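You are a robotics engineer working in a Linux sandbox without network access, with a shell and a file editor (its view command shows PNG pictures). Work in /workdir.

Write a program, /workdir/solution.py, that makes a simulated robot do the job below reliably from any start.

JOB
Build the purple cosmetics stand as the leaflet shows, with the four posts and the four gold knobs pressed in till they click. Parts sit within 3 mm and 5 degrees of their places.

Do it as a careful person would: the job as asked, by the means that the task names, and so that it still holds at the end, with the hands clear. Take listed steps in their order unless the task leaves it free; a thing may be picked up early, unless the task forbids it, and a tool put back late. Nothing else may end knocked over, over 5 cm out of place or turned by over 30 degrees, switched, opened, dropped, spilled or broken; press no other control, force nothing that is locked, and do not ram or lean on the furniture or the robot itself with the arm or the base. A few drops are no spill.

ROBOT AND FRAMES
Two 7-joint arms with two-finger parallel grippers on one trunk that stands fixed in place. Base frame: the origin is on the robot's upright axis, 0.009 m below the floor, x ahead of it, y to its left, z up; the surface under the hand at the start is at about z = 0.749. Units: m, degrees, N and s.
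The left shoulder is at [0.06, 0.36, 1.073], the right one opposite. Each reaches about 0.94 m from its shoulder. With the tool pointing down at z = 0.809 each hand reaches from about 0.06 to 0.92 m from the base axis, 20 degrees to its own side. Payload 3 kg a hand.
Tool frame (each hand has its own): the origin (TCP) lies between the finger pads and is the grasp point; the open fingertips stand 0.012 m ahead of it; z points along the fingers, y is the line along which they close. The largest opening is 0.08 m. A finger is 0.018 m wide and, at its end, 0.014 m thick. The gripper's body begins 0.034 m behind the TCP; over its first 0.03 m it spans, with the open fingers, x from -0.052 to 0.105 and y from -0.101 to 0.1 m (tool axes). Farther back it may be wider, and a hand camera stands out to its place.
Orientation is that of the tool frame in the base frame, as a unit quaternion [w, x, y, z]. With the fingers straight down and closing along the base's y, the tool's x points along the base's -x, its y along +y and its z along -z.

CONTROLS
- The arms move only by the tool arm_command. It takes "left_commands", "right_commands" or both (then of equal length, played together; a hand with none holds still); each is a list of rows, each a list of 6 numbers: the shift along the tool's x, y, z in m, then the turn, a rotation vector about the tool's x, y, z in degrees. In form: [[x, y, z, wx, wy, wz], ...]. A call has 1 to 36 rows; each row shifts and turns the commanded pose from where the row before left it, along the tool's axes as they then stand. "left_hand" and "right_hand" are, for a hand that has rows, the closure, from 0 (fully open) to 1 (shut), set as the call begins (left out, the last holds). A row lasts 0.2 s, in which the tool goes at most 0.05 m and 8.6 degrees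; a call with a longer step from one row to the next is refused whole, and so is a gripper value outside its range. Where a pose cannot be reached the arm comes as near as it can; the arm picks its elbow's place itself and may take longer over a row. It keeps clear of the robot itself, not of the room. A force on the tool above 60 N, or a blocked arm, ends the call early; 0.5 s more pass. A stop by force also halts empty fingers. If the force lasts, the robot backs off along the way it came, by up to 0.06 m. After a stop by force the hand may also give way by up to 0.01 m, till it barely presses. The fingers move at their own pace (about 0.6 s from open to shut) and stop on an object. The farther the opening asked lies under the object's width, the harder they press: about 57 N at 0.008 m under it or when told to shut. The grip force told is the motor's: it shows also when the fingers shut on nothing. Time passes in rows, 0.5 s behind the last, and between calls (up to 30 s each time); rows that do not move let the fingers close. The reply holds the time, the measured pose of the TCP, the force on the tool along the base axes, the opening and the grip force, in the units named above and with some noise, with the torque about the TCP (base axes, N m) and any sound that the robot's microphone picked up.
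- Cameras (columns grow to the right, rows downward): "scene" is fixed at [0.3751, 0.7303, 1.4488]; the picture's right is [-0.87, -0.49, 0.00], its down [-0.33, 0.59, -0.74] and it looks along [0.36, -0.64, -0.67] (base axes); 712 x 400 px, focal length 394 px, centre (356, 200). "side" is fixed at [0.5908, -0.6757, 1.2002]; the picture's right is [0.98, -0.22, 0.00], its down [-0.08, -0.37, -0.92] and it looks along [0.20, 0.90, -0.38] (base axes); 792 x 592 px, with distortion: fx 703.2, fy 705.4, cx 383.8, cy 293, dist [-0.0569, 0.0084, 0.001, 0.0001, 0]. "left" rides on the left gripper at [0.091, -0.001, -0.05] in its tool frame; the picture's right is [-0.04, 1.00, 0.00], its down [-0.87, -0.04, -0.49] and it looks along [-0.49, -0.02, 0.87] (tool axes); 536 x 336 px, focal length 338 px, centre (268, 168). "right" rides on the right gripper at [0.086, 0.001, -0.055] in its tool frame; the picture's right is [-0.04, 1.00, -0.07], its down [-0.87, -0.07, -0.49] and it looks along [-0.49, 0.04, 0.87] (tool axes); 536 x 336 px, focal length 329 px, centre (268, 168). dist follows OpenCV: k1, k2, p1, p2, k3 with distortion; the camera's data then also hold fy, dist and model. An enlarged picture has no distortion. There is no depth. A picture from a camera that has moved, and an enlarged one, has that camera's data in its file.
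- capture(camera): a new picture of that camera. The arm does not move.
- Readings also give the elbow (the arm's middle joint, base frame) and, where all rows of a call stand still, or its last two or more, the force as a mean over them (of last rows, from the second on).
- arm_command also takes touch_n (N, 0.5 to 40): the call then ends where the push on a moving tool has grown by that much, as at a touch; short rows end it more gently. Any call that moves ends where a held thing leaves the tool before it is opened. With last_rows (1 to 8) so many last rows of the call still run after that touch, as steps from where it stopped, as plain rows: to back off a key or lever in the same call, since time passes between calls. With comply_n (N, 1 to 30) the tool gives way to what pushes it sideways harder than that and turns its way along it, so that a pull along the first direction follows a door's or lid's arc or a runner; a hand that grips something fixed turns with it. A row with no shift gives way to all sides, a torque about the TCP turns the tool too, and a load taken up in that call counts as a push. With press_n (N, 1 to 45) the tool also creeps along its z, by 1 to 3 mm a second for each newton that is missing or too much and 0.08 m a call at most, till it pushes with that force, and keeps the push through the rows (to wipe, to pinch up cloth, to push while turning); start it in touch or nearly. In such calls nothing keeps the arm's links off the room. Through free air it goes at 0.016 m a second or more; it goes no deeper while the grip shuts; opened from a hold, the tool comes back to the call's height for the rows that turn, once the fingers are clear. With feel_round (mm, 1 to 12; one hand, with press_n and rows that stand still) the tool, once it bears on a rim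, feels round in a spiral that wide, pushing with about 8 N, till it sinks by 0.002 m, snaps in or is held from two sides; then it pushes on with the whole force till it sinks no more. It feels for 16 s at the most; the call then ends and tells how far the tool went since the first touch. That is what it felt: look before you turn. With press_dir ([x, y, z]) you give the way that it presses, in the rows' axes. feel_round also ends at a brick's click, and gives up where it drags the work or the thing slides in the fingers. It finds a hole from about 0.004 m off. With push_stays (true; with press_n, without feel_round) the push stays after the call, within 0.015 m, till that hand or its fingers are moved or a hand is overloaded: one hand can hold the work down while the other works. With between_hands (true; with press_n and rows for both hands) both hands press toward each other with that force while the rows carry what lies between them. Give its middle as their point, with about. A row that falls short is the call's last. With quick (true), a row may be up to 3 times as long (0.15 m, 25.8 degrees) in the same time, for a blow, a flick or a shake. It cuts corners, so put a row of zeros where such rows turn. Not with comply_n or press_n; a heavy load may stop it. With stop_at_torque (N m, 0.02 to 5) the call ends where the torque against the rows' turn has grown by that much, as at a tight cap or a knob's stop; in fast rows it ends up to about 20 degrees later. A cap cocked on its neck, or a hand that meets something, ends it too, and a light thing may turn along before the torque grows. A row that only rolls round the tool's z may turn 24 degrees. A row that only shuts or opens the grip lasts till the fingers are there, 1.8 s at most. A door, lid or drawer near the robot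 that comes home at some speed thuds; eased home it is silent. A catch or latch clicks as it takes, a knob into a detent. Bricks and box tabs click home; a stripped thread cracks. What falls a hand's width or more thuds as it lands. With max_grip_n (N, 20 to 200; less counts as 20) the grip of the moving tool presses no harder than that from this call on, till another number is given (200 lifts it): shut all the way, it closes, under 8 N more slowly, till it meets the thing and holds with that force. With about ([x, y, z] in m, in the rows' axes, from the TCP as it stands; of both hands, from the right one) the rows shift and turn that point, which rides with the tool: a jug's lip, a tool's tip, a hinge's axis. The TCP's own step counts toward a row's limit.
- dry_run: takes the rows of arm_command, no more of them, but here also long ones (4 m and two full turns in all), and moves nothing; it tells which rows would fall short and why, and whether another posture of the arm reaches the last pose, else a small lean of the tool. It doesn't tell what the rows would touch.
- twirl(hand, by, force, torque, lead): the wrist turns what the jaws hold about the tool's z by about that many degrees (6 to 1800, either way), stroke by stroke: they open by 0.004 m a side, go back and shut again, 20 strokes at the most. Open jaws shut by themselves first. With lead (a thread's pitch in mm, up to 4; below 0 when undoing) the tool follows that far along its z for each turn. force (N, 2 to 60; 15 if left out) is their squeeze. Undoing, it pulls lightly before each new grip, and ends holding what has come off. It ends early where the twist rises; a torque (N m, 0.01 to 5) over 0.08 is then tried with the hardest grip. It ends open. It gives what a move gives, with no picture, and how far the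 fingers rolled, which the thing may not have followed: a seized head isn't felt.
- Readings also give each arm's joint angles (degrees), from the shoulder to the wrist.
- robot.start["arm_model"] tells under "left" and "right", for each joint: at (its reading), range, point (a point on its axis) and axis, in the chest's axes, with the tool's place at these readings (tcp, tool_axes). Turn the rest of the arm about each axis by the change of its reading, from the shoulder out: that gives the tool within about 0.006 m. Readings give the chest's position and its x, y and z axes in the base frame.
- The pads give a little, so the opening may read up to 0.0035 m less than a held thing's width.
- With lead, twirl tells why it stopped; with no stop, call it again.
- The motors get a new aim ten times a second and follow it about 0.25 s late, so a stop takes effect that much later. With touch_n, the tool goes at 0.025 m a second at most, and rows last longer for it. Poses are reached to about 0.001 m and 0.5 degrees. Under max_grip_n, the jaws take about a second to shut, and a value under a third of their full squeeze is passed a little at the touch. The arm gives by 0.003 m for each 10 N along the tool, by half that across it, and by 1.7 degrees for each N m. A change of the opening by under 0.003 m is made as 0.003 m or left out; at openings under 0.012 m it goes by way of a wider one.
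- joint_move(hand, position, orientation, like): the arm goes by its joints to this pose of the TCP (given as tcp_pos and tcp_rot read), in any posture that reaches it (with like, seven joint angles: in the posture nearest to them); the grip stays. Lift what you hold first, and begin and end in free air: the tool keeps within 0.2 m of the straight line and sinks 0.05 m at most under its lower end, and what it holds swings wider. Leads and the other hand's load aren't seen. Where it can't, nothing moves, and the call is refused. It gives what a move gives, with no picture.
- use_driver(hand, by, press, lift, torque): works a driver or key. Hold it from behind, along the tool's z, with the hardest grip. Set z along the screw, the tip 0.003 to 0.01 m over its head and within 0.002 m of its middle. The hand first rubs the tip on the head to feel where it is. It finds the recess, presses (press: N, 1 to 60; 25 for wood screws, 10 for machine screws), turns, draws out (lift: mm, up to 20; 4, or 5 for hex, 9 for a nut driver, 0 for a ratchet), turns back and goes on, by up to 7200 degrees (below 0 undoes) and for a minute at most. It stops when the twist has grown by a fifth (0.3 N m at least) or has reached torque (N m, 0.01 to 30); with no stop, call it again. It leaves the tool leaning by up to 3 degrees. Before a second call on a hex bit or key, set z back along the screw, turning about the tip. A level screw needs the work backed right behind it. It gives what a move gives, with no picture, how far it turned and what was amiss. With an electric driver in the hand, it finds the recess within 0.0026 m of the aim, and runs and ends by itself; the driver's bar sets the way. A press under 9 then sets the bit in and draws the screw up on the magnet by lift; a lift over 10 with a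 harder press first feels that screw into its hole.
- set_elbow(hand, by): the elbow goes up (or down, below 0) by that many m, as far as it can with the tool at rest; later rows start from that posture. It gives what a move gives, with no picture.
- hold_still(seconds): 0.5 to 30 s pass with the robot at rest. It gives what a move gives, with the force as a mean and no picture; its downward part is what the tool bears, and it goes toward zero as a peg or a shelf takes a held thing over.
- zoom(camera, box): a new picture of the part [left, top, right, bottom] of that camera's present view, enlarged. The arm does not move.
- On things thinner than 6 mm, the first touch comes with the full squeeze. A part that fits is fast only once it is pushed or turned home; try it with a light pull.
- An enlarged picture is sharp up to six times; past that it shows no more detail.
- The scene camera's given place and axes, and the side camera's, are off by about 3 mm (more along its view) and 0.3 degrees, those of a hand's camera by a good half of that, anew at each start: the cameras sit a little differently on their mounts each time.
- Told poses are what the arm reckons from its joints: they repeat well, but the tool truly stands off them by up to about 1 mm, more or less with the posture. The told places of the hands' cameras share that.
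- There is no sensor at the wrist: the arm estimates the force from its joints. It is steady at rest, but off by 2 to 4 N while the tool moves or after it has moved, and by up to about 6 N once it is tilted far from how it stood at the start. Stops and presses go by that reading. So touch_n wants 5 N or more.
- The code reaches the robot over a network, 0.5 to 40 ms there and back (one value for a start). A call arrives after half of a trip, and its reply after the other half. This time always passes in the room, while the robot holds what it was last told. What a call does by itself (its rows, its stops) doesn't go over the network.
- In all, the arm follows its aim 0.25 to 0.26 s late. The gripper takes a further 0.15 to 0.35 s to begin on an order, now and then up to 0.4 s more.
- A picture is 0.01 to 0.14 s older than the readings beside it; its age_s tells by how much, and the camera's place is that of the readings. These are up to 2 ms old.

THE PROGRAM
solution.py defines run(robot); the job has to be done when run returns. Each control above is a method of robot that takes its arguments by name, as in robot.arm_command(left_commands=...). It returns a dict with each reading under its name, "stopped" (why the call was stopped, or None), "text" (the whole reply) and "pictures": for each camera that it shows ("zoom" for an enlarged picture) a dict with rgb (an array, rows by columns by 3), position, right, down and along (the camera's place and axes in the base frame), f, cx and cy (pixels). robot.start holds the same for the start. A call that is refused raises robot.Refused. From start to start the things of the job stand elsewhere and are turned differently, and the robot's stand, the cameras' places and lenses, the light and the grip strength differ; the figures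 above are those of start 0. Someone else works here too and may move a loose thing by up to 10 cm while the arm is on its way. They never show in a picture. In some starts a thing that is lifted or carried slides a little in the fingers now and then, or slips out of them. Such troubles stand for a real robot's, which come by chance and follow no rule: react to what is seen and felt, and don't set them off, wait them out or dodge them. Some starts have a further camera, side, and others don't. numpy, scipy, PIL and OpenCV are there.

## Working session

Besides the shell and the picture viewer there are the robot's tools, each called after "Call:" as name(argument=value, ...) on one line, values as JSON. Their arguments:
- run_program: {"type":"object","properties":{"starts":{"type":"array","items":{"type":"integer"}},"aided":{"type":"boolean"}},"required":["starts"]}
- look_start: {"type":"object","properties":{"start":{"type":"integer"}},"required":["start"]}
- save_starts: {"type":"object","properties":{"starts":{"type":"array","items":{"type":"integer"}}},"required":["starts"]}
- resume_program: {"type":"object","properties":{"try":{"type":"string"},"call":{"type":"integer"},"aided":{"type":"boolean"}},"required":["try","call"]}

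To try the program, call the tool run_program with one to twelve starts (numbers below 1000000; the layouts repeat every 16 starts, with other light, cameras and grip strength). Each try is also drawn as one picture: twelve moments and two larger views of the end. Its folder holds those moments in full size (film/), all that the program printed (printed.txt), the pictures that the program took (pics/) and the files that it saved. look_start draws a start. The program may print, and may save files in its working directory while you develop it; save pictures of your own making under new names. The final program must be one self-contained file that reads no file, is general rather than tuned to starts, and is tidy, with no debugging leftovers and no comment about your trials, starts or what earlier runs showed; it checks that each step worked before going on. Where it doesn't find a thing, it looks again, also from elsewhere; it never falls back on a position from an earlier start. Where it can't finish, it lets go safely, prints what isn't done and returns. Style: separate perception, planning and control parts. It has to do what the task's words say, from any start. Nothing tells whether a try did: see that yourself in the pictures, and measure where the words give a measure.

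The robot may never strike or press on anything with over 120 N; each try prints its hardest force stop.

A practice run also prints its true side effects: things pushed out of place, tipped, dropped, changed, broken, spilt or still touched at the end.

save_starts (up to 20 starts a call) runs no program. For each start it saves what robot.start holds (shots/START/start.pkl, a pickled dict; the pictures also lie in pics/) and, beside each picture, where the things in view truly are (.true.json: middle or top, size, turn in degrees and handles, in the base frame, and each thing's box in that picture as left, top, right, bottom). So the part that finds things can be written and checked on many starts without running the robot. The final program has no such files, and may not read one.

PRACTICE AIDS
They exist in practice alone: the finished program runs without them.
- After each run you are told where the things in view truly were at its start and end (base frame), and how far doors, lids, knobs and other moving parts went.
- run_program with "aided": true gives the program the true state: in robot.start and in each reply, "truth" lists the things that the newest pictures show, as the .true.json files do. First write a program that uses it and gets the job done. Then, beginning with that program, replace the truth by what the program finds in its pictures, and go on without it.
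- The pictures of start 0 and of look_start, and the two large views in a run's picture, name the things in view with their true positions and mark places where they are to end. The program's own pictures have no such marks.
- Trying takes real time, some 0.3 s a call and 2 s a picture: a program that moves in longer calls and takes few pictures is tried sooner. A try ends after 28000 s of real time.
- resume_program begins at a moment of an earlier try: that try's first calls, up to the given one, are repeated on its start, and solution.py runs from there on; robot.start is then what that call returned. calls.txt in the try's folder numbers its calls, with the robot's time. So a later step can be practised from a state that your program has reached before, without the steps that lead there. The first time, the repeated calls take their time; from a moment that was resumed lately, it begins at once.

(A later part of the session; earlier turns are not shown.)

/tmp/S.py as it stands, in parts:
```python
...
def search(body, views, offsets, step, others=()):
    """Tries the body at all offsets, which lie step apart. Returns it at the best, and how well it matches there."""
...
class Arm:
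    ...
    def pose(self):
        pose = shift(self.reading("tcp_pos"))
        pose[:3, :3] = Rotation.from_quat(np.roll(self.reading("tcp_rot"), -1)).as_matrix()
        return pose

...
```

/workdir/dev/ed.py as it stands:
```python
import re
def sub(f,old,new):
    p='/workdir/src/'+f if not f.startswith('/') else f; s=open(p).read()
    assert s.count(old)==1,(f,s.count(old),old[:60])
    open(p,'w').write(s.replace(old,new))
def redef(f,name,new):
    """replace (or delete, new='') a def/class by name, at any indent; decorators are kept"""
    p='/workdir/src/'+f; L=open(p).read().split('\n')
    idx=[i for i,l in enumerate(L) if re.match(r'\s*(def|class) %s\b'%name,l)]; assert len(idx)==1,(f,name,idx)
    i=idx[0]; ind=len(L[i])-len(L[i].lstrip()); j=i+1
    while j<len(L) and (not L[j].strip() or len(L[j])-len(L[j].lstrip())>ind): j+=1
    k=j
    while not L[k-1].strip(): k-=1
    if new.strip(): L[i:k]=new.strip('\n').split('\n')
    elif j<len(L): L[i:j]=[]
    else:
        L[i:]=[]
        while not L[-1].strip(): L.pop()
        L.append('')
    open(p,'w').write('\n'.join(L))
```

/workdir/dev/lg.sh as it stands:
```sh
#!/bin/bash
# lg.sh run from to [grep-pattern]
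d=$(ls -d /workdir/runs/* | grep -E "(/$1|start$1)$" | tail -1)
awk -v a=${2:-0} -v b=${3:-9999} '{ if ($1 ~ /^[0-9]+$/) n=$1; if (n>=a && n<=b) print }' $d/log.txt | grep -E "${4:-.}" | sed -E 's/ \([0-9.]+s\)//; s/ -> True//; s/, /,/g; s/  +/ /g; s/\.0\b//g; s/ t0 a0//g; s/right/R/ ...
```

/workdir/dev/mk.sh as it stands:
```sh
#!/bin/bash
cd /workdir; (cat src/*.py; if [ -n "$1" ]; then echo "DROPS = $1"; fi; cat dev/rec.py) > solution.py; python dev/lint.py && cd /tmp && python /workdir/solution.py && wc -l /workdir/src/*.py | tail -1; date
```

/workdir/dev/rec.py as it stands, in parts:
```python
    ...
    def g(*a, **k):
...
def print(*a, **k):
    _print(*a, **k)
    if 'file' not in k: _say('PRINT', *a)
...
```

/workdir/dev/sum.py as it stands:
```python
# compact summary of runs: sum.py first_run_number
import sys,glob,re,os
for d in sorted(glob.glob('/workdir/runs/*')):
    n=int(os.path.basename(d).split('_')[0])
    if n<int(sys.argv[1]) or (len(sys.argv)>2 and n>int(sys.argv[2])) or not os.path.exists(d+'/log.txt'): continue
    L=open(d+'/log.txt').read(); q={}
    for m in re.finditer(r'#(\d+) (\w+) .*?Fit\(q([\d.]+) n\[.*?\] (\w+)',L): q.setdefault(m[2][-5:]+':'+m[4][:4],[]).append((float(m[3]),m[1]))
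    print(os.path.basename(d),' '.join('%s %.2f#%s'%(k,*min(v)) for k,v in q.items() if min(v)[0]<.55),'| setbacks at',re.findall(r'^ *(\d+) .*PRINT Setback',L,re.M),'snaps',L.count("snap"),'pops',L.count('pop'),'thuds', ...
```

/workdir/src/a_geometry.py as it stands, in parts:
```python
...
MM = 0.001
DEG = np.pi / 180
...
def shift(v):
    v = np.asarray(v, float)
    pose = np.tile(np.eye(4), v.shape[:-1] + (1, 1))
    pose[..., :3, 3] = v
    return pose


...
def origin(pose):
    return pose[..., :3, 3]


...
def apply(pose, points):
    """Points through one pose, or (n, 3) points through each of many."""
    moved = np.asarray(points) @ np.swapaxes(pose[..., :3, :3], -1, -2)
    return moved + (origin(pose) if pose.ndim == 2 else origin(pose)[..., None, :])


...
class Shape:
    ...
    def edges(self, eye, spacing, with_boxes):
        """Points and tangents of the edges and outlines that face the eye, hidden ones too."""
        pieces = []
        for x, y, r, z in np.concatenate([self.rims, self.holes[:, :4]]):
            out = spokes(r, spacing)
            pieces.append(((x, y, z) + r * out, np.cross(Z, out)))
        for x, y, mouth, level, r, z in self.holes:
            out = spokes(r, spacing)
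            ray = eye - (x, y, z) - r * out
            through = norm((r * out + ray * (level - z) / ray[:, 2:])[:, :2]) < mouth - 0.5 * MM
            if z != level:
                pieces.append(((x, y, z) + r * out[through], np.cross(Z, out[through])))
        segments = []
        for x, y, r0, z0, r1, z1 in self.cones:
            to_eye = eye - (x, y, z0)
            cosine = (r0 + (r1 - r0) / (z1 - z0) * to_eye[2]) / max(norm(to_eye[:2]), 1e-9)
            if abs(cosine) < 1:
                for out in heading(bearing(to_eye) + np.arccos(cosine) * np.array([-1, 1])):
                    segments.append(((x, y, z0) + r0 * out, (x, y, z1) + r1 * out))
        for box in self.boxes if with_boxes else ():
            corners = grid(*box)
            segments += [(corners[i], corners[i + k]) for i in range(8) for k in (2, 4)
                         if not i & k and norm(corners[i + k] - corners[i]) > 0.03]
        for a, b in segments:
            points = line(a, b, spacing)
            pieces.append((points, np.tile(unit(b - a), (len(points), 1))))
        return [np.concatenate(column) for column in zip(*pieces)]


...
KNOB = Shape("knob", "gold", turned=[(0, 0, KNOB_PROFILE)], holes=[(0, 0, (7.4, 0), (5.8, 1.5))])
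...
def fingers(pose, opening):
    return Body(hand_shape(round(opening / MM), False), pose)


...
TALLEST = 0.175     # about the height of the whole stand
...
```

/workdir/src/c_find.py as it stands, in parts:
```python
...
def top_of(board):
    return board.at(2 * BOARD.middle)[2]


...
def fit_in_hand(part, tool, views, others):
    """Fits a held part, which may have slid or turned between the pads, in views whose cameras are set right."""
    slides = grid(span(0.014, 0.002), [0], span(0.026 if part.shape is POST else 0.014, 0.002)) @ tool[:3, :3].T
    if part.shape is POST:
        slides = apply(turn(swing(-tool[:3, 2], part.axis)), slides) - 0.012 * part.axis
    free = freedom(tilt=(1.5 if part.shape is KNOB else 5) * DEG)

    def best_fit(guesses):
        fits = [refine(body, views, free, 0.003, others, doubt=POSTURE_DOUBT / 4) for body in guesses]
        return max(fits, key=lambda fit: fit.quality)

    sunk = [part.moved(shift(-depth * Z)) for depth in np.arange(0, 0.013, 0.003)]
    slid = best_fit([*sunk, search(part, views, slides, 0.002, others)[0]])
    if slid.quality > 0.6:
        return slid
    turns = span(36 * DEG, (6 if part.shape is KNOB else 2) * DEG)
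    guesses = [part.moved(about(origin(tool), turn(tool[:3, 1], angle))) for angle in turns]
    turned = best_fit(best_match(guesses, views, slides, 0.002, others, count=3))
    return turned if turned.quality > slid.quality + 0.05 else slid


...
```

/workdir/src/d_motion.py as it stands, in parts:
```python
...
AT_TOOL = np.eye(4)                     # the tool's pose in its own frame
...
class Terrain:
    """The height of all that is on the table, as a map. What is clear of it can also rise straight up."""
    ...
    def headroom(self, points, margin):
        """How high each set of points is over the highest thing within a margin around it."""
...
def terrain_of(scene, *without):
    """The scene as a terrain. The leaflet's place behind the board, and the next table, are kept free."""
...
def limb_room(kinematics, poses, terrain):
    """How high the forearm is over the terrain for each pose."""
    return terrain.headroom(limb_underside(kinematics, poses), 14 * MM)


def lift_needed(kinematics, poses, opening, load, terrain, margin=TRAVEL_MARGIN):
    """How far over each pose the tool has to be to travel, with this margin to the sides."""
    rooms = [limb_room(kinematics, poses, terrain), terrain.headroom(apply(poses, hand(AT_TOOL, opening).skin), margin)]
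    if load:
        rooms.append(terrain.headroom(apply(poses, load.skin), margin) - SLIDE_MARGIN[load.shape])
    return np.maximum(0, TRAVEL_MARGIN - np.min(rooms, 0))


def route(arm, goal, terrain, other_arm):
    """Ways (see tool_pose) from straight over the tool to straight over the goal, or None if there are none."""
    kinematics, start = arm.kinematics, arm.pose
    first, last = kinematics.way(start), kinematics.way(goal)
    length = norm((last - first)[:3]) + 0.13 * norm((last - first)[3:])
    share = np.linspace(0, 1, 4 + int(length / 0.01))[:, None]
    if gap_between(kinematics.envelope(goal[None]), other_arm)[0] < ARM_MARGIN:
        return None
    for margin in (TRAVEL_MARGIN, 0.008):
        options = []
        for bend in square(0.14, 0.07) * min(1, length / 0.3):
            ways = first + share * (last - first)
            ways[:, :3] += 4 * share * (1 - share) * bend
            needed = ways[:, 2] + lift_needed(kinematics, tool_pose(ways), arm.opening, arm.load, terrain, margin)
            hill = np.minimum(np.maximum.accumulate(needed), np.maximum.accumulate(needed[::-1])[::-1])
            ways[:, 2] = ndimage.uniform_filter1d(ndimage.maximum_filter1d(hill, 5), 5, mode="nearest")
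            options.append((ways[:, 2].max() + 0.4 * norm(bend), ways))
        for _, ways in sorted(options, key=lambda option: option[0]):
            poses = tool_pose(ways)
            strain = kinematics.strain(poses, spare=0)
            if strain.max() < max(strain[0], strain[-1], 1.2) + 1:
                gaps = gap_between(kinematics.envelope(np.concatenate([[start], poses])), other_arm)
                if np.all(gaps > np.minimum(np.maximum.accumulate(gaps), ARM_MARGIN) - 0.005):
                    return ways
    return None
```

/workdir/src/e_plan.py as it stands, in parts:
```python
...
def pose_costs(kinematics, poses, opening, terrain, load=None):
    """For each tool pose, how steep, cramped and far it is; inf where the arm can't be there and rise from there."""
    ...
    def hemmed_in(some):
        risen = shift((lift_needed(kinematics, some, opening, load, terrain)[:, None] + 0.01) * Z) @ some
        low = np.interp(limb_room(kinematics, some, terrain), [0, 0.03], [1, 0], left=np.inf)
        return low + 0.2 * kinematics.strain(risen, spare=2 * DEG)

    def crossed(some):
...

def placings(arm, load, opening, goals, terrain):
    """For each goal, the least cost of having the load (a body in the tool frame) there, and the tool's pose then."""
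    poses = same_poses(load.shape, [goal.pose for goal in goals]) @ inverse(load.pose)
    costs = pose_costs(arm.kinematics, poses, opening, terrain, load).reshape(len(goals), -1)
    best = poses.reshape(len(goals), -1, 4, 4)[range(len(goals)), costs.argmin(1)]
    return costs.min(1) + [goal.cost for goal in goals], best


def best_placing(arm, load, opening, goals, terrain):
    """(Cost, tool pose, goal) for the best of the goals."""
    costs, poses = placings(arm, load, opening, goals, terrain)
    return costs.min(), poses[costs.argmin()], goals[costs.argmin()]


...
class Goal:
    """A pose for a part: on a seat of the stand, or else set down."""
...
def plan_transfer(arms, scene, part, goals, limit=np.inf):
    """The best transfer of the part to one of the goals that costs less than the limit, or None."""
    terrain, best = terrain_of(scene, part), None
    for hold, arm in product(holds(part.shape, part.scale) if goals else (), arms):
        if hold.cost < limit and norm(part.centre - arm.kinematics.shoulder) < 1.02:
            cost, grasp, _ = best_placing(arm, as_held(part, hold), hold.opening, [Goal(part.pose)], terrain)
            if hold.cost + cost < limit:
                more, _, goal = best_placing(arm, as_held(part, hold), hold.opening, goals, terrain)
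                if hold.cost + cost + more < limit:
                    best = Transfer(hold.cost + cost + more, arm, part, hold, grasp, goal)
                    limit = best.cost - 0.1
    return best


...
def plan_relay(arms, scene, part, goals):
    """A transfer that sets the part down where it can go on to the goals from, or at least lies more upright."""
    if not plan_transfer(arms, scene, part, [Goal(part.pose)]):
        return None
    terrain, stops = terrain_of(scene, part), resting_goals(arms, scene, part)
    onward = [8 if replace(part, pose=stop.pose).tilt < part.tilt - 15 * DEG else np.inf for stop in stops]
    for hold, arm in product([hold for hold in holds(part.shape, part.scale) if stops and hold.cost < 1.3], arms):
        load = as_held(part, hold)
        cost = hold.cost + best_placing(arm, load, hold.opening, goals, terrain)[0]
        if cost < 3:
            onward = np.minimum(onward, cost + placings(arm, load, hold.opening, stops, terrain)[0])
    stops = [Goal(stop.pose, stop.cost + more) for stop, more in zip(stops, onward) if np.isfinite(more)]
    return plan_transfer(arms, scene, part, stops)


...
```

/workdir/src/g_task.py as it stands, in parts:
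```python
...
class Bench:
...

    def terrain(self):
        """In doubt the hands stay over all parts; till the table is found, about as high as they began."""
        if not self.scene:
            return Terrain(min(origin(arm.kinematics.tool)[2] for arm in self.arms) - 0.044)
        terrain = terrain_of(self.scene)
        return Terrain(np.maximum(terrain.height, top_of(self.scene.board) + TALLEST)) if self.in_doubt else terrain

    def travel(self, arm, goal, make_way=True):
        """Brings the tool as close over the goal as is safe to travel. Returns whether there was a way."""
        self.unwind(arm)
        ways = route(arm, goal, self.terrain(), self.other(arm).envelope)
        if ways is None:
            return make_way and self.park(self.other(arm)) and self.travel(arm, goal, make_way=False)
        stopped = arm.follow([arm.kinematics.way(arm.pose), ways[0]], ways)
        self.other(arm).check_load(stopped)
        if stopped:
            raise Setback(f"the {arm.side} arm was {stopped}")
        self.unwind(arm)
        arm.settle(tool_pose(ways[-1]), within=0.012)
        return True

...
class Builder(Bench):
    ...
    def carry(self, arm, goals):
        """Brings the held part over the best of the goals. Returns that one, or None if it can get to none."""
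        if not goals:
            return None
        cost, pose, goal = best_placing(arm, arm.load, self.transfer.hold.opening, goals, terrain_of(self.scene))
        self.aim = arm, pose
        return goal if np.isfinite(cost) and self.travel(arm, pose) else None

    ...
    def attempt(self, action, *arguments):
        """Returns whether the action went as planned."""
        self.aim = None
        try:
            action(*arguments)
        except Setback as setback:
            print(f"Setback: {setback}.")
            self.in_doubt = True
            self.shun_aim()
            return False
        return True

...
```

```bash
cd /workdir/dev; python - <<'E'
from ed import *
sub('a_geometry.py','''        pieces = []
        for x, y, r, z in np.concatenate([self.rims''','''        pieces = [np.zeros((2, 0, 3))]
        for x, y, r, z in np.concatenate([self.rims''')
sub('c_find.py','''    return turned if turned.quality > slid.quality + 0.05 else slid''','''    return turned if turned.quality > slid.quality + (0.15 if part.shape is KNOB else 0.05) else slid''')
sub('d_motion.py','''def route(arm, goal, terrain, other_arm):
    """Ways (see tool_pose) from straight over the tool to straight over the goal, or None if there are none."""''','''def rising_strain(kinematics, poses, opening, load, terrain):
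    """How awkward it is to rise from each pose till the tool is free to travel."""
    lifts = lift_needed(kinematics, poses, opening, load, terrain)[:, None] + 0.01
    return kinematics.strain(shift(lifts * Z) @ poses, spare=2 * DEG)


def route(arm, goal, terrain, other_arm):
    """Ways (see tool_pose) from straight over the tool to straight over the goal, or None if there are none.

    They may begin out of the working range or too near the other arm, but do not lead there.
    """''')
sub('d_motion.py','''            strain = kinematics.strain(poses, spare=0)
''','''            strain = kinematics.strain(poses, spare=0)
            strain = strain[np.isfinite(strain).argmax():]
''')
sub('e_plan.py','''        risen = shift((lift_needed(kinematics, some, opening, load, terrain)[:, None] + 0.01) * Z) @ some
        low = np.interp(limb_room(kinematics, some, terrain), [0, 0.03], [1, 0], left=np.inf)
        return low + 0.2 * kinematics.strain(risen, spare=2 * DEG)
''','''        low = np.interp(limb_room(kinematics, some, terrain), [0, 0.03], [1, 0], left=np.inf)
        return low + 0.2 * rising_strain(kinematics, some, opening, load, terrain)
''')
sub('e_plan.py','''def placings(arm, load, opening, goals, terrain):''','''def placings(arm, load, hold, goals, terrain):''')
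sub('e_plan.py','''    costs = pose_costs(arm.kinematics, poses, opening, terrain, load).reshape(len(goals), -1)
''','''    costs = pose_costs(arm.kinematics, poses, hold.opening, terrain, load)
    able, shut = np.flatnonzero(np.isfinite(costs)), fingers(AT_TOOL, hold.width)
    costs[able[terrain.headroom(apply(poses[able], shut.skin), 2 * MM) < -2 * MM]] = np.inf
    costs = costs.reshape(len(goals), -1)
''')
sub('e_plan.py','''def best_placing(arm, load, opening, goals, terrain):''','''def best_placing(arm, load, hold, goals, terrain):''')
sub('e_plan.py','''placings(arm, load, opening, goals, terrain)
    return costs.min()''','''placings(arm, load, hold, goals, terrain)
    return costs.min()''')
sub('e_plan.py','hold), hold.opening, [Goal(part.pose)], terrain)','hold), hold, [Goal(part.pose)], terrain)')
sub('e_plan.py','hold), hold.opening, goals, terrain)','hold), hold, goals, terrain)')
sub('e_plan.py','best_placing(arm, load, hold.opening, goals, terrain)[0]','best_placing(arm, load, hold, goals, terrain)[0]')
sub('e_plan.py','placings(arm, load, hold.opening, stops, terrain)','placings(arm, load, hold, stops, terrain)')
sub('g_task.py','self.transfer.hold.opening, goals, terrain_of(self.scene))','self.transfer.hold, goals, terrain_of(self.scene))')
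sub('g_task.py','''    def terrain(self):
        """In doubt the hands stay over all parts; till the table is found, about as high as they began."""
        if not self.scene:
            return Terrain(min(origin(arm.kinematics.tool)[2] for arm in self.arms) - 0.044)
        terrain = terrain_of(self.scene)
        return Terrain(np.maximum(terrain.height, top_of(self.scene.board) + TALLEST)) if self.in_doubt else terrain
''','''    def terrain(self, arm):
        """What the arm has to stay over.

        Till the table is found it keeps about as high as it began; in doubt, over all parts if it can get that high.
        """
        if not self.scene:
            return Terrain(min(origin(either.kinematics.tool)[2] for either in self.arms) - 0.044)
        known = terrain_of(self.scene)
        if self.in_doubt:
            wary = Terrain(np.maximum(known.height, top_of(self.scene.board) + TALLEST))
            if np.isfinite(rising_strain(arm.kinematics, arm.pose[None], arm.opening, arm.load, wary)[0]):
                return wary
        return known
''')
import re
s=open('../src/g_task.py').read().replace('self.terrain()','self.terrain(arm)'); open('../src/g_task.py','w').write(s)
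E
python lint.py x; cat ps.sh; cat /tmp/t5.py | head -40
```

```text
long []
#!/bin/bash
cd /workdir; m=$(( ($1+$2)/2 )); (OMP_NUM_THREADS=1 python dev/plansim.py $1 $m $3 > /tmp/a.txt 2>&1 & OMP_NUM_THREADS=1 python dev/plansim.py $m $2 $3 > /tmp/b.txt 2>&1; wait); cat /tmp/a.txt /tmp/b.txt | sed 's/np.float64//g' | grep -E "${G:-FAIL|<|nudge|rror}" | cut -c1-260; cat /tmp/a.txt /tmp/b.txt | grep -c ' ok '
import sys,time,re; sys.path.insert(0,'/workdir/dev')
from plansim import *
for run,n in (('030_start113',99),('030_start128',131),('030_start128',139)):
    r=Run(run); arms,sc,part=r[n]; b=Sim(sc); b.site_ready=True; b.clicked=set(sc.seated); t=time.time()
    try: b.build()
    except KeyboardInterrupt: pass
    print(b.log,b.undone(),time.time()-t)
```

```bash
cd /workdir/dev; python - <<'E'
from ed import *
sub('g_task.py','''        """Returns whether the action went as planned."""''','''        """Returns whether the action went as planned. Pictures that leave nothing to compute with are a setback too."""''')
sub('g_task.py','except Setback as setback:','except (Setback, ValueError) as setback:')
E
python lint.py x; cat plansim.py; cd ..; timeout 570 dev/ps.sh 0 40
```

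```text
long []
# planning-only simulation on random layouts: plansim.py seed_from seed_to [-v]
import sys,time,types; sys.path.insert(0,'/workdir/dev')
from ev import *
R=Run('026_start7'); V='-v' in sys.argv
def layout(seed):
    g=np.random.default_rng(seed); u=g.uniform; sc=u(.94,1.04); y=u(-.23,.12)
    board=Body(BOARD,shift([u(.70,.78),y,u(.732,.75)])@turn(Z,(-90+55*y+u(-4,4))*DEG),sc)
    def put(shape,x,y,yaw=0):
        p=apply(board.pose,np.array([x,y,0])*MM); p[2]=ground(board,p) if shape.round else top_of(board); return Body(shape,shift(p)@turn(Z,yaw),sc)
    rings=replace(board,shape=RINGS); B=[]
    def add(f,gap):
        for _ in range(999):
            b=f(); flat=b.skin*(1,1,0)+(top_of(board)+.003)*Z
            if all(o.distance(flat).min()>gap for o in B) and rings.distance(flat).min()>0.001 and (not b.shape.round or abs(inset(board,b.centre)+.004)>.009): B.append(b); return
    add(lambda:put(BOTTOM,u(-35,35),u(-110,20),u(0,7)),0); add(lambda:put(TOP,u(-290,-190),u(-60,30),u(0,7)),.004)
    for x,y in product((160,230),(0,80)): add(lambda:put(POST,x*sc+u(-33,33),y*sc+u(-33,33)),.004)
    for _ in range(4): add(lambda:put(KNOB,*([u(-120,250),u(-180,-80)] if u()<.4 else [u(200,375),u(-170,170)])),.004)
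    return Scene(board,B[0],B[1:])
def pushed(part,d):
    if part.shape is KNOB: return part.moved(shift(d.move))
    sg=np.sign((origin(d.start)-part.centre)@part.axis); a=part.axis*sg; end=part.centre+.06*a+.8*d.move; a2=unit(end-(part.centre-.03*a))
    return part.moved(shift(end-.06*a2-part.centre)@about(part.centre,turn(swing(a,a2))))
class Sim(Builder):
    def __init__(s,scene):
        s.link=types.SimpleNamespace(clicks=8); s.arms=R[44][0]; s.scene=scene; s.in_doubt=False; s.confirmed=[]; s.log=[]
        s.transfer=s.site=s.aim=None; s.site_ready=False; s.clicked=set(); s.silent_presses=Counter()
        for a in s.arms:
            def setpose(p,a=a): a.link.readings[a.side+'_tcp_pos']=origin(p); a.link.readings[a.side+'_tcp_rot']=np.roll(Rotation.from_matrix(p[:3,:3]).as_quat(),1)
            def width(w,a=a): a.link.readings[a.side+'_gripper_width']=w
            def open_to(w,a=a,width=width): a.load=None; width(w)
            def press(*x): s.link.clicks+=1
            a.play=lambda poses,setpose=setpose,**k:setpose(poses[-1]); setpose(a.kinematics.parking); a.open_to=open_to; a.press=press; a.force=lambda:np.zeros(3)
            a.grip=lambda width=width:width(s.next.hold.width)
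    def unwind(s,arm): pass
    def survey(s): s.in_doubt=False
    def picture(s,arm,focus=None):
        o=s.other(arm); v=arm.sight(arm.pose); return replace(v,screens=v.screens+[hand(o.pose,o.opening)])
    def fetch(s,t):
        s.next=t; s.log.append('%s%s%s:%.1f/l%d'%(t.arm.side[0].upper(),t.part.shape.name[0],'' if t.goal.seat is not None else '*',t.cost,lean_of(t.grasp)/DEG+.5)+('w' if not t.part.shape.round and norm(origin(t.hold.pose)[:2])>0 else '')); super().fetch(t)
    def sight_load(s,arm,goal): return motion_between(arm.load.moved(arm.pose),goal.pose)@arm.pose
    def check_seat(s,arm,seat): pass
    def drag(s,d):
        s.next=types.SimpleNamespace(hold=types.SimpleNamespace(width=d.opening)); super().drag(d); sc=s.scene; s.log.append('nudge%s/l%d/%dmm'%('K' if d.opening>.03 else 'S' if d.opening>FORK else 'P',lean_of(d.start)/DEG+.5,norm(d.move)*1000+.5))
        if not FORK<d.opening<.03: part=min(sc.loose,key=lambda b:b.distance(origin(d.start))+(not b.shape.round)); sc.loose.remove(part); sc.loose.append(pushed(part,d))
        else: sc.bottom=sc.bottom.moved(shift(d.move))
    def attempt(s,action,*a):
        s.aim=None
        try: action(*a); return True
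        except Setback as e:
            s.log.append('<%s>'%e); s.in_doubt=True; s.shun_aim()
            if sum(l[0]=='<' for l in s.log)>=3 or 'no hand' in str(e): raise KeyboardInterrupt
    def stand_clear(s): pass
S.track=lambda body,*a,**k:types.SimpleNamespace(quality=1,body=body); S.print=lambda *a:None
if __name__=='__main__':
  for seed in range(int(sys.argv[1]),int(sys.argv[2])):
    sc=layout(seed); b=Sim(sc); t=time.time()
    try: b.build()
    except KeyboardInterrupt: pass
    odd=[l for l in b.log if V or l[0] in '<n' or '*' in l or 'w' in l or float(l.split(':')[1].split('/')[0])>2.5]
    print(seed,'FAIL' if b.undone() else 'ok','%ds'%(time.time()-t),' '.join(odd),[(p.shape.name[0],(sc.board.local(p.centre)[:2]*sc.board.scale*1000).round().astype(int).tolist(),round(norm((p.centre-b.nearest(p).kinematics.shoulder)[:2]),3)) for p in [sc.bottom]+sc.loose if p and p.shape.name in ('bottom shelf',b.undone()[0])] if b.undone() else '',flush=True)
```

```bash
cd /workdir; sleep 60; cat /tmp/a.txt /tmp/b.txt | sed 's/np.float64//g' | grep -E "FAIL|<|nudge|rror" | cut -c1-260; cat /tmp/a.txt /tmp/b.txt | grep -c ' ok '; cat /tmp/a.txt /tmp/b.txt | wc -l; pgrep -fa plansim
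```

```text
7 ok 33s Lb*:4.6/l0 nudgeP/l30/73mm 
8 FAIL 55s Lk*:1.1/l0 Rb*:4.7/l7 <no hand can take a knob as it lies> [('b', [-11, -73], (0.641)), ('k', [209, 155], (0.902))]
36
37
```

```bash
cd /workdir; dev/mk.sh
```

```text
  2354 total
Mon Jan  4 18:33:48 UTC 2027
```

Call:
run_program(starts=[1601,1608,1609,1610,1611,1612,1613,1614,1615])

```text
start 1601: the program ran to its end; ended at 1557 s after 706 calls; force stops 0; side effects: none; picture: runs/036_start1601/film.png
truly, at the start (base frame, m): bottom shelf middle [0.727, 0.003, 0.781], turned 174.0 degrees; top shelf middle [0.737, 0.257, 0.781], turned -153.0 degrees; stand post middle [0.787, -0.109, 0.84], turned -15.0 degrees; stand post middle [0.83, -0.108, 0.84], turned 179.0 degrees; stand post middle [0.791, -0.18, 0.84], turned -59.0 degrees; stand post middle [0.861, -0.192, 0.84], turned -56.0 degrees; post knob middle [0.603, 0.113, 0.777], turned 137.0 degrees; post knob middle [0.919, -0.262, 0.761], turned 7.0 degrees; post knob middle [0.787, -0.299, 0.762], turned -23.0 degrees; post knob middle [0.625, -0.213, 0.777], turned -77.0 degrees; stand board middle [0.756, 0.034, 0.763], turned -84.0 degrees
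truly, at the end (base frame, m): bottom shelf middle [0.737, 0.063, 0.781], turned 174.0 degrees; top shelf middle [0.737, 0.063, 0.906], turned 174.0 degrees; stand post middle [0.635, 0.016, 0.857], turned 22.0 degrees; stand post middle [0.827, -0.005, 0.857], turned -173.0 degrees; stand post middle [0.648, 0.131, 0.857], turned -36.0 degrees; stand post middle [0.84, 0.109, 0.857], turned -87.0 degrees; post knob middle [0.635, 0.016, 0.935], turned 145.0 degrees; post knob middle [0.84, 0.109, 0.935], turned 105.0 degrees; post knob middle [0.827, -0.005, 0.935], turned -122.0 degrees; post knob middle [0.648, 0.131, 0.935], turned -131.0 degrees
truly, parts that move: brown carton left bottom flap turns from 90 (shut) to 0 (open) degrees: 0 at the start, 0 to 0 on the way, 0 at the end
Setback: the knob slipped out of the right hand.
Setback: the knob slipped out of the right hand.
The stand is built.

start 1608: the program ran to its end; ended at 749 s after 428 calls; force stops 0; side effects: none; picture: runs/036_start1608/film.png
truly, at the start (base frame, m): bottom shelf middle [0.767, 0.058, 0.767], turned 50.0 degrees; top shelf middle [0.779, 0.306, 0.767], turned 29.0 degrees; stand post middle [0.788, -0.101, 0.825], turned 58.0 degrees; stand post middle [0.868, -0.095, 0.825], turned -106.0 degrees; stand post middle [0.794, -0.171, 0.825], turned 67.0 degrees; stand post middle [0.881, -0.189, 0.825], turned 156.0 degrees; post knob middle [0.639, -0.176, 0.763], turned 110.0 degrees; post knob middle [0.731, -0.202, 0.763], turned -40.0 degrees; post knob middle [0.799, -0.232, 0.749], turned -70.0 degrees; post knob middle [0.754, -0.259, 0.749], turned -165.0 degrees; stand board middle [0.776, 0.059, 0.75], turned -86.0 degrees
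truly, at the end (base frame, m): bottom shelf middle [0.699, 0.031, 0.767], turned 100.0 degrees; top shelf middle [0.699, 0.031, 0.889], turned 100.0 degrees; stand post middle [0.66, -0.072, 0.841], turned 67.0 degrees; stand post middle [0.738, 0.133, 0.841], turned -89.0 degrees; stand post middle [0.628, 0.114, 0.841], turned 94.0 degrees; stand post middle [0.77, -0.052, 0.841], turned -147.0 degrees; post knob middle [0.628, 0.114, 0.918], turned 68.0 degrees; post knob middle [0.66, -0.072, 0.918], turned -31.0 degrees; post knob middle [0.738, 0.133, 0.918], turned -128.0 degrees; post knob middle [0.77, -0.052, 0.918], turned -163.0 degrees
The stand is built.

start 1609: the program ran to its end; ended at 747 s after 427 calls; force stops 0; side effects: none; picture: runs/036_start1609/film.png
truly, at the start (base frame, m): bottom shelf middle [0.621, -0.102, 0.775], turned -4.0 degrees; top shelf middle [0.662, 0.211, 0.775], turned 143.0 degrees; stand post middle [0.692, -0.24, 0.836], turned 58.0 degrees; stand post middle [0.8, -0.235, 0.836], turned -25.0 degrees; stand post middle [0.695, -0.32, 0.836], turned -125.0 degrees; stand post middle [0.797, -0.307, 0.836], turned -89.0 degrees; post knob middle [0.632, -0.343, 0.771], turned 78.0 degrees; post knob middle [0.547, -0.216, 0.771], turned -129.0 degrees; post knob middle [0.586, -0.249, 0.771], turned 50.0 degrees; post knob middle [0.824, -0.326, 0.771], turned 162.0 degrees; stand board middle [0.724, -0.065, 0.758], turned -92.0 degrees
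truly, at the end (base frame, m): bottom shelf middle [0.674, -0.085, 0.775], turned -4.0 degrees; top shelf middle [0.674, -0.085, 0.902], turned 176.0 degrees; stand post middle [0.768, -0.149, 0.852], turned 71.0 degrees; stand post middle [0.775, -0.033, 0.852], turned -27.0 degrees; stand post middle [0.58, -0.021, 0.852], turned -90.0 degrees; stand post middle [0.573, -0.137, 0.852], turned -72.0 degrees; post knob middle [0.58, -0.021, 0.932], turned 60.0 degrees; post knob middle [0.768, -0.149, 0.932], turned -178.0 degrees; post knob middle [0.775, -0.033, 0.932], turned -21.0 degrees; post knob middle [0.573, -0.137, 0.932], turned -111.0 degrees
The stand is built.

start 1610: the program ran to its end; ended at 1098 s after 538 calls; force stops 0; side effects: none; picture: runs/036_start1610/film.png
truly, at the start (base frame, m): bottom shelf middle [0.667, -0.019, 0.764], turned -12.0 degrees; top shelf middle [0.672, 0.219, 0.764], turned -170.0 degrees; stand post middle [0.702, -0.125, 0.82], turned 98.0 degrees; stand post middle [0.799, -0.127, 0.82], turned 43.0 degrees; stand post middle [0.746, -0.188, 0.82], turned 61.0 degrees; stand post middle [0.786, -0.187, 0.82], turned 138.0 degrees; post knob middle [0.659, -0.22, 0.76], turned -94.0 degrees; post knob middle [0.907, -0.262, 0.746], turned -129.0 degrees; post knob middle [0.627, -0.145, 0.76], turned 108.0 degrees; post knob middle [0.691, -0.241, 0.76], turned -65.0 degrees; stand board middle [0.707, 0.019, 0.747], turned -84.0 degrees; stand leaflet middle [1.001, 0.049, 0.867], turned -87.0 degrees
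truly, at the end (base frame, m): bottom shelf middle [0.671, -0.014, 0.764], turned -14.0 degrees; top shelf middle [0.671, -0.014, 0.881], turned 166.0 degrees; stand post middle [0.597, 0.06, 0.835], turned 118.0 degrees; stand post middle [0.772, 0.016, 0.835], turned -1.0 degrees; stand post middle [0.746, -0.088, 0.835], turned 93.0 degrees; stand post middle [0.571, -0.045, 0.835], turned 56.0 degrees; post knob middle [0.746, -0.088, 0.908], turned -148.0 degrees; post knob middle [0.772, 0.016, 0.908], turned -89.0 degrees; post knob middle [0.597, 0.06, 0.908], turned 120.0 degrees; post knob middle [0.571, -0.045, 0.908], turned -19.0 degrees
Setback: the post slipped out of the right hand.
Setback: the knob slipped out of the right hand.
The stand is built.

start 1611: the program ran to its end; ended at 876 s after 468 calls; force stops 0; side effects: none; picture: runs/036_start1611/film.png
truly, at the start (base frame, m): bottom shelf middle [0.784, -0.051, 0.761], turned -135.0 degrees; top shelf middle [0.753, 0.211, 0.761], turned 47.0 degrees; stand post middle [0.759, -0.187, 0.817], turned 77.0 degrees; stand post middle [0.859, -0.195, 0.817], turned -126.0 degrees; stand post middle [0.761, -0.277, 0.817], turned 60.0 degrees; stand post middle [0.854, -0.264, 0.817], turned -64.0 degrees; post knob middle [0.611, -0.233, 0.757], turned -154.0 degrees; post knob middle [0.891, -0.267, 0.757], turned -71.0 degrees; post knob middle [0.628, -0.068, 0.757], turned 153.0 degrees; post knob middle [0.707, -0.352, 0.744], turned 87.0 degrees; stand board middle [0.771, -0.054, 0.745], turned -93.0 degrees
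truly, at the end (base frame, m): bottom shelf middle [0.704, -0.046, 0.761], turned 94.0 degrees; top shelf middle [0.705, -0.046, 0.879], turned 94.0 degrees; stand post middle [0.657, -0.141, 0.833], turned 80.0 degrees; stand post middle [0.752, 0.049, 0.833], turned -97.0 degrees; stand post middle [0.644, 0.041, 0.833], turned 90.0 degrees; stand post middle [0.765, -0.133, 0.833], turned -30.0 degrees; post knob middle [0.765, -0.133, 0.907], turned 150.0 degrees; post knob middle [0.752, 0.049, 0.907], turned -28.0 degrees; post knob middle [0.644, 0.041, 0.907], turned 136.0 degrees; post knob middle [0.657, -0.141, 0.907], turned 76.0 degrees
The stand is built.

start 1612: the program ran to its end; ended at 727 s after 414 calls; force stops 0; side effects: none; picture: runs/036_start1612/film.png
truly, at the start (base frame, m): bottom shelf middle [0.681, -0.157, 0.779], turned -106.0 degrees; top shelf middle [0.749, 0.047, 0.779], turned -4.0 degrees; stand post middle [0.715, -0.365, 0.839], turned -140.0 degrees; stand post middle [0.796, -0.348, 0.839], turned -83.0 degrees; stand post middle [0.706, -0.409, 0.839], turned 83.0 degrees; stand post middle [0.8, -0.4, 0.839], turned 36.0 degrees; post knob middle [0.563, -0.269, 0.775], turned 41.0 degrees; post knob middle [0.843, -0.446, 0.775], turned -111.0 degrees; post knob middle [0.62, -0.376, 0.775], turned -65.0 degrees; post knob middle [0.528, -0.473, 0.761], turned 133.0 degrees; stand board middle [0.733, -0.175, 0.762], turned -97.0 degrees
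truly, at the end (base frame, m): bottom shelf middle [0.681, -0.156, 0.779], turned -107.0 degrees; top shelf middle [0.68, -0.156, 0.905], turned 73.0 degrees; stand post middle [0.708, -0.265, 0.855], turned -139.0 degrees; stand post middle [0.764, -0.081, 0.855], turned -81.0 degrees; stand post middle [0.654, -0.047, 0.855], turned 118.0 degrees; stand post middle [0.598, -0.231, 0.855], turned 47.0 degrees; post knob middle [0.764, -0.081, 0.933], turned 64.0 degrees; post knob middle [0.708, -0.265, 0.933], turned -45.0 degrees; post knob middle [0.654, -0.047, 0.933], turned -96.0 degrees; post knob middle [0.598, -0.231, 0.933], turned 161.0 degrees; perfume box middle [0.671, -0.747, 0.768], turned -144.0 degrees
The stand is built.

start 1613: the program ran to its end; ended at 707 s after 415 calls; force stops 0; side effects: none; picture: runs/036_start1613/film.png
truly, at the start (base frame, m): bottom shelf middle [0.744, -0.098, 0.771], turned -29.0 degrees; top shelf middle [0.737, 0.168, 0.771], turned -136.0 degrees; stand post middle [0.734, -0.251, 0.831], turned -8.0 degrees; stand post middle [0.835, -0.26, 0.831], turned -114.0 degrees; stand post middle [0.754, -0.307, 0.831], turned 52.0 degrees; stand post middle [0.836, -0.305, 0.831], turned -108.0 degrees; post knob middle [0.624, -0.383, 0.753], turned 133.0 degrees; post knob middle [0.708, -0.377, 0.753], turned -172.0 degrees; post knob middle [0.647, -0.29, 0.767], turned 174.0 degrees; post knob middle [0.584, -0.149, 0.767], turned 28.0 degrees
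truly, at the end (base frame, m): bottom shelf middle [0.745, -0.096, 0.771], turned -29.0 degrees; top shelf middle [0.745, -0.096, 0.896], turned -29.0 degrees; stand post middle [0.632, -0.1, 0.847], turned 11.0 degrees; stand post middle [0.857, -0.091, 0.847], turned -147.0 degrees; stand post middle [0.688, 0.001, 0.847], turned 76.0 degrees; stand post middle [0.802, -0.193, 0.847], turned -100.0 degrees; post knob middle [0.802, -0.193, 0.925], turned 96.0 degrees; post knob middle [0.857, -0.091, 0.925], turned -96.0 degrees; post knob middle [0.632, -0.1, 0.925], turned 138.0 degrees; post knob middle [0.688, 0.001, 0.925], turned -53.0 degrees
The stand is built.

start 1614: the program ran to its end; ended at 870 s after 511 calls; force stops 0; side effects: none; picture: runs/036_start1614/film.png
truly, at the start (base frame, m): bottom shelf middle [0.685, -0.033, 0.776], turned -175.0 degrees; top shelf middle [0.654, 0.169, 0.776], turned -48.0 degrees; stand post middle [0.753, -0.262, 0.834], turned 21.0 degrees; stand post middle [0.827, -0.224, 0.834], turned 131.0 degrees; stand post middle [0.729, -0.329, 0.834], turned 76.0 degrees; stand post middle [0.795, -0.308, 0.834], turned 20.0 degrees; post knob middle [0.71, -0.399, 0.758], turned -174.0 degrees; post knob middle [0.664, -0.392, 0.758], turned 34.0 degrees; post knob middle [0.574, -0.316, 0.772], turned -111.0 degrees; post knob middle [0.607, -0.21, 0.772], turned 108.0 degrees; stand board middle [0.763, -0.081, 0.759], turned -96.0 degrees; perfume box middle [0.695, -0.664, 0.764], turned -101.0 degrees
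truly, at the end (base frame, m): bottom shelf middle [0.716, -0.082, 0.776], turned 115.0 degrees; top shelf middle [0.716, -0.082, 0.898], turned 115.0 degrees; stand post middle [0.704, -0.191, 0.85], turned 38.0 degrees; stand post middle [0.806, -0.144, 0.85], turned 141.0 degrees; stand post middle [0.626, -0.02, 0.85], turned 110.0 degrees; stand post middle [0.728, 0.027, 0.85], turned 44.0 degrees; post knob middle [0.806, -0.144, 0.926], turned 151.0 degrees; post knob middle [0.704, -0.191, 0.926], turned 64.0 degrees; post knob middle [0.626, -0.02, 0.926], turned -65.0 degrees; post knob middle [0.728, 0.027, 0.926], turned 42.0 degrees; perfume box middle [0.695, -0.664, 0.764], turned -101.0 degrees
The stand is built.

start 1615: the program ran to its end; ended at 991 s after 519 calls; force stops 0; side effects: none; picture: runs/036_start1615/film.png
truly, at the start (base frame, m): bottom shelf middle [0.629, -0.061, 0.769], turned 97.0 degrees; top shelf middle [0.73, 0.177, 0.769], turned -167.0 degrees; stand post middle [0.709, -0.277, 0.826], turned -135.0 degrees; stand post middle [0.791, -0.241, 0.826], turned 160.0 degrees; stand post middle [0.67, -0.308, 0.826], turned -22.0 degrees; stand post middle [0.772, -0.307, 0.826], turned 147.0 degrees; post knob middle [0.607, -0.436, 0.751], turned 51.0 degrees; post knob middle [0.633, -0.34, 0.765], turned -89.0 degrees; post knob middle [0.748, -0.128, 0.765], turned -174.0 degrees; post knob middle [0.778, -0.45, 0.751], turned -6.0 degrees; stand board middle [0.74, -0.099, 0.752], turned -102.0 degrees
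truly, at the end (base frame, m): bottom shelf middle [0.661, -0.071, 0.769], turned 76.0 degrees; top shelf middle [0.661, -0.071, 0.889], turned -104.0 degrees; stand post middle [0.629, 0.031, 0.842], turned -115.0 degrees; stand post middle [0.736, 0.005, 0.842], turned 148.0 degrees; stand post middle [0.692, -0.174, 0.842], turned -16.0 degrees; stand post middle [0.585, -0.148, 0.842], turned 166.0 degrees; post knob middle [0.585, -0.148, 0.916], turned -30.0 degrees; post knob middle [0.736, 0.005, 0.916], turned -147.0 degrees; post knob middle [0.629, 0.031, 0.916], turned 113.0 degrees; post knob middle [0.692, -0.174, 0.916], turned 56.0 degrees; perfume box middle [0.657, -0.74, 0.759], turned -73.0 degrees
Setback: the knob slipped out of the right hand.
The stand is built.
```

```bash
cd /workdir; python dev/sum.py 36; W=215 dev/lg.sh 036_start1601 230 9999 'PRINT|fetch|insert|put_aside|drag |left the|held thing|set_down' | cut -c1-215;  W=215 dev/lg.sh 036_start1601 50 65 'arm_command' 
```

```text
036_start1601 osely:knob 0.27#171 _hand:knob 0.52#176 | setbacks at ['301', '562'] snaps 8 pops 0 thuds 0 feel 0 tip 3 setdown 3 cpu ['363']
036_start1608  | setbacks at [] snaps 8 pops 0 thuds 0 feel 0 tip 1 setdown 1 cpu ['86']
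036_start1609 _hand:knob 0.48#71 | setbacks at [] snaps 8 pops 0 thuds 0 feel 0 tip 0 setdown 1 cpu ['81']
036_start1610 osely:knob 0.39#102 | setbacks at ['147', '416'] snaps 8 pops 0 thuds 1 feel 1 tip 2 setdown 1 cpu ['157']
036_start1611  | setbacks at [] snaps 8 pops 0 thuds 0 feel 0 tip 0 setdown 2 cpu ['122']
036_start1612 _hand:knob 0.53#64 | setbacks at [] snaps 8 pops 0 thuds 0 feel 0 tip 1 setdown 0 cpu ['73']
036_start1613 track:bott 0.53#51 | setbacks at [] snaps 8 pops 0 thuds 0 feel 0 tip 1 setdown 0 cpu ['73']
036_start1614  | setbacks at [] snaps 9 pops 1 thuds 0 feel 0 tip 3 setdown 1 cpu ['90']
036_start1615  | setbacks at ['286'] snaps 8 pops 0 thuds 1 feel 0 tip 1 setdown 2 cpu ['185']
 236 450.1 insert L P[728.6,3,913.4] l0 y-96.3 4
 245 462.4 fetch Transfer(c6.86 R knob@[786.7,-299.3,765.1] t150.8 a119.3 hold[-6,0,10] pitch120 op39 grasp P[784.7,-295.7,770.1] l30.8 y119.3 goal [704,-213,777] seat None)
 266 523.1 set_down R P[699.4,-204.1,785] l29.3 y119.5
 288 575.8 fetch Transfer(c2.26 R knob@[698.8,-200.2,778.1] t89.8 a120.2 hold[-8.5,0,16] pitch60 op39 grasp P[696,-197.6,786.5] l30.7 y115.9 goal [817,-64,924] seat 6)
 301 605.3 . arm_command R [0.7077,-0.1828,0.8595] F [0.3,2.5,1.8] w 0 20.4 {'stopped': 'stopped in row 8 (R hand): the held thing L the tool; the comma'}
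 301 605.3 PRINT Setback: the knob slipped out of the R hand.
 316 646.1 fetch Transfer(c0.32 R knob@[625.2,-213.6,777.7] hold[0,0,16] pitch15 op39 grasp P[625.2,-213.6,781.4] l15 y135 goal [639,71,924] seat 8)
 334 689.4 insert R P[638.9,72.7,940.6] l14.3 y83.6 8
 349 705.9 fetch Transfer(c0.87 L knob@[603.2,112.1,777.7] hold[-3,0,16] pitch15 op39 grasp P[603.6,115.1,781.4] l15 y-97.5 goal [626,-41,924] seat 5)
 373 757.5 insert L P[625.8,-40.4,939.5] l15 y-89.1 5
 389 774.6 #107 plan_drag knob@[739.7,-133.9,778.4] t89.8 a-91.6 -> Drag(L op20 P[727.9,3.9,913.8] l0 y-96.6 by [10,59,0])
 389 774.6 drag Drag(L op20 P[727.9,3.9,913.8] l0 y-96.6 by [10,59,0])
 421 869.6 fetch Transfer(c5.55 R knob@[739.5,-133.7,777.8] t89.7 a-91.6 hold[0,-4,12.3] pitch90 op41 grasp P[739.5,-133.7,781.8] l0.3 y-1.6 goal [681,-120,777] seat None)
 452 948.6 set_down R P[693,-124,781.7] l7.6 y58
 473 993.8 fetch Transfer(c1.73 R knob@[692,-127.2,776.3] t89.9 a-32.4 hold[-6,0,16] pitch60 op39 grasp P[695.1,-129.2,782.3] l29.9 y-32.4 goal [827,-6,924] seat 6)
 494 1033 insert R P[824.7,-10.5,939.8] l59.8 y69.1 6
 527 1080.8 #138 plan_drag knob@[919.2,-261.6,763.1] t89.6 a-82.6 -> Drag(R op12 P[923,-223.8,782.9] l37.5 y170.8 by [-12,-72,0])
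 527 1080.8 drag Drag(R op12 P[923,-223.8,782.9] l37.5 y170.8 by [-12,-72,0])
 550 1148 fetch Transfer(c7.29 R knob@[916,-324.5,763.1] t89.8 a91.7 hold[3,6,12.3] pitch90 op41 grasp P[910.9,-324.7,767.5] l22.5 y1.7 goal [679,-120,777] seat None)
 562 1191.7 . arm_command R [0.8817,-0.3001,0.801] F [-0.8,1.3,1.9] w 0.0142 0.1 {'stopped': 'stopped in row 9 (R hand): the held thing L the tool; the comma'}
 562 1191.7 PRINT Setback: the knob slipped out of the R hand.
 575 1225.9 #155 plan_drag knob@[943.7,-331.4,762.1] t89.8 a51 -> Drag(R op36 P[937.7,-329.2,768.4] l45 y160 by [-70,-7,0])
 575 1225.9 drag Drag(R op36 P[937.7,-329.2,768.4] l45 y160 by [-70,-7,0])
 601 1305 fetch Transfer(c6.57 R knob@[873.4,-337.6,763.8] t89.7 a52 hold[-8.5,0,10] pitch105 op39 grasp P[871.1,-338.8,772.2] l17 y54 goal [704,-182,777] seat None)
 622 1369.5 set_down R P[695.4,-181.6,786.2] l14.3 y179.9
 653 1452.9 fetch Transfer(c1.88 L knob@[692.9,-179.9,776.7] t89.8 a179.9 hold[-6,0,16] pitch60 op39 grasp P[689.2,-179.9,782.8] l29.8 y179.9 goal [840,109,924] seat 7)
 671 1498.5 insert L P[836.6,117.1,938.5] l57.3 y-66.1 7
 706 1557.2 PRINT The stand is built.
 57 157.8 . arm_command R [0.7904,-0.1793,0.8929] F [-0.66,-0.47,-0.32] w 0.0112 17.9 
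 58 158.9 . arm_command R [0.7904,-0.1793,0.8929] F [-0.63,-0.5,-0.3] w 0.0112 17.7 
```

```bash
cd /workdir; python - <<'E'
import re,glob,os
for d in sorted(glob.glob('runs/03[456]*')):
    L=open(d+'/log.txt').read().split('\n'); out=[]; state=None; g=[]
    for l in L:
        if re.search(r' fetch Transfer',l):
            state='f'; g=[]; name=re.search(r'(left|right) (\w)',l); name=name.group(1)[0].upper()+name.group(2)
        elif re.search(r' deliver ',l): state='d' if state=='f' else state
        m=re.search(r' w ([\d.]+) ([\d.]+)',l)
        if m and 'arm_command' in l:
            if state=='f': g.append(float(m.group(2)))
            elif state=='d':
                out.append('%s:%d/%d'%(name,g[-1],float(m.group(2)))); state=None
    print(os.path.basename(d)[4:],' '.join(out[:11]))
E
```

```text
start113 Rp:54/54 Rp:54/54 Rp:54/54 Rp:54/53 Lt:53/54 Rk:53/53 Rk:52/52 Lk:52/53 Rk:52/52
start128 Rp:37/36 Rp:36/37 Rp:37/36 Rp:37/36 Lt:38/38 Rk:38/37 Rk:37/37 Rk:37/37 Rk:37/37
start193 Rp:47/47 Rp:47/47 Rp:48/48 Rp:47/48 Lt:47/47 Rk:46/46 Rk:45/45 Lk:45/46 Rk:46/45
start289 Rp:52/52 Rp:51/51 Rp:52/52 Rp:51/52 Lt:51/52 Rk:49/50 Rk:50/49 Lk:50/49 Lk:49/50
start1600 Rp:52/53 Rp:53/52 Rp:53/52 Rp:53/53 Lt:56/56 Rk:54/54 Rk:52/53 Rk:52/53 Rk:55/55
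start1601 Rp:18/17 Rp:18/17 Rp:18/17 Rp:17/17 Lt:25/26 Rk:25/25 Rk:25/25
start1602 Rp:50/50 Rp:49/49 Rp:49/49 Rp:49/49 Lt:50/51 Lk:51/50 Rk:48/49 Rk:48/48 Rk:49/49
start1603 Rp:42/41 Rp:41/42 Rp:41/42 Rp:42/41 Lt:42/42 Rk:40/41 Rk:40/40 Rk:40/40 Rk:40/39
start1604 Rp:49/50 Rp:49/48 Rp:48/49 Rp:49/49 Lt:23/20 Rk:49/49 Rk:49/49 Rk:48/48 Rk:48/48
start1605 Rp:52/52 Rp:52/52 Rp:52/51 Rp:52/51 Lt:51/51 Rk:49/50 Rk:49/49 Rk:49/50 Rk:49/49
start1606 Rp:59/59 Rp:58/58 Rp:58/59 Rp:58/59 Lt:58/58 Rk:55/56 Rk:56/56 Rk:56/55 Lk:58/57
start1607 Rp:51/52 Rp:56/56 Rp:51/52 Rp:51/51 Rt:56/57 Rk:54/54 Lk:54/54 Rk:56/56 Rk:54/54
start1601 Rp:17/17 Rp:18/17 Rp:17/17 Rp:17/17 Lt:25/26 Rk:25/20 Rk:25/24 Lk:25/25 Rk:25/25 Rk:25/0 Lk:25/25
start1608 Rp:51/50 Rp:51/50 Rp:51/52 Rp:57/56 Lt:57/56 Rk:53/54 Rk:54/54 Rk:53/54 Rk:53/53
start1609 Rp:39/38 Rp:39/38 Rp:38/38 Rp:39/39 Lt:39/38 Rk:37/37 Rk:38/37 Rk:37/37 Rk:37/37
start1610 Rp:52/52 Rp:51/52 Rp:52/42 Rp:54/54 Rp:51/51 Lt:54/55 Rk:54/54 Rk:54/53 Rk:52/52 Rk:55/0 Lk:54/53
start1611 Rp:35/35 Rp:35/35 Rp:36/35 Rp:36/35 Lt:37/37 Rk:36/36 Rk:36/36 Rk:36/37 Rk:37/36
start1612 Rp:52/51 Rp:51/52 Rp:51/51 Rp:51/51 Lt:52/51 Rk:50/49 Rk:49/50 Rk:49/49 Rk:49/49
start1613 Rp:39/40 Rp:40/39 Rp:39/40 Rp:40/39 Lt:39/40 Lk:39/38 Rk:39/38 Rk:38/38 Rk:39/38
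start1614 Rp:31/32 Rp:31/31 Rp:32/31 Rp:32/32 Lt:34/35 Rk:34/34 Lk:34/33 Rk:34/33 Rk:33/33
start1615 Rp:56/56 Rp:57/56 Rp:56/56 Rp:56/56 Lt:60/61 Rk:57/46 Rk:57/57 Rk:57/58 Rk:57/57 Rk:57/58
```

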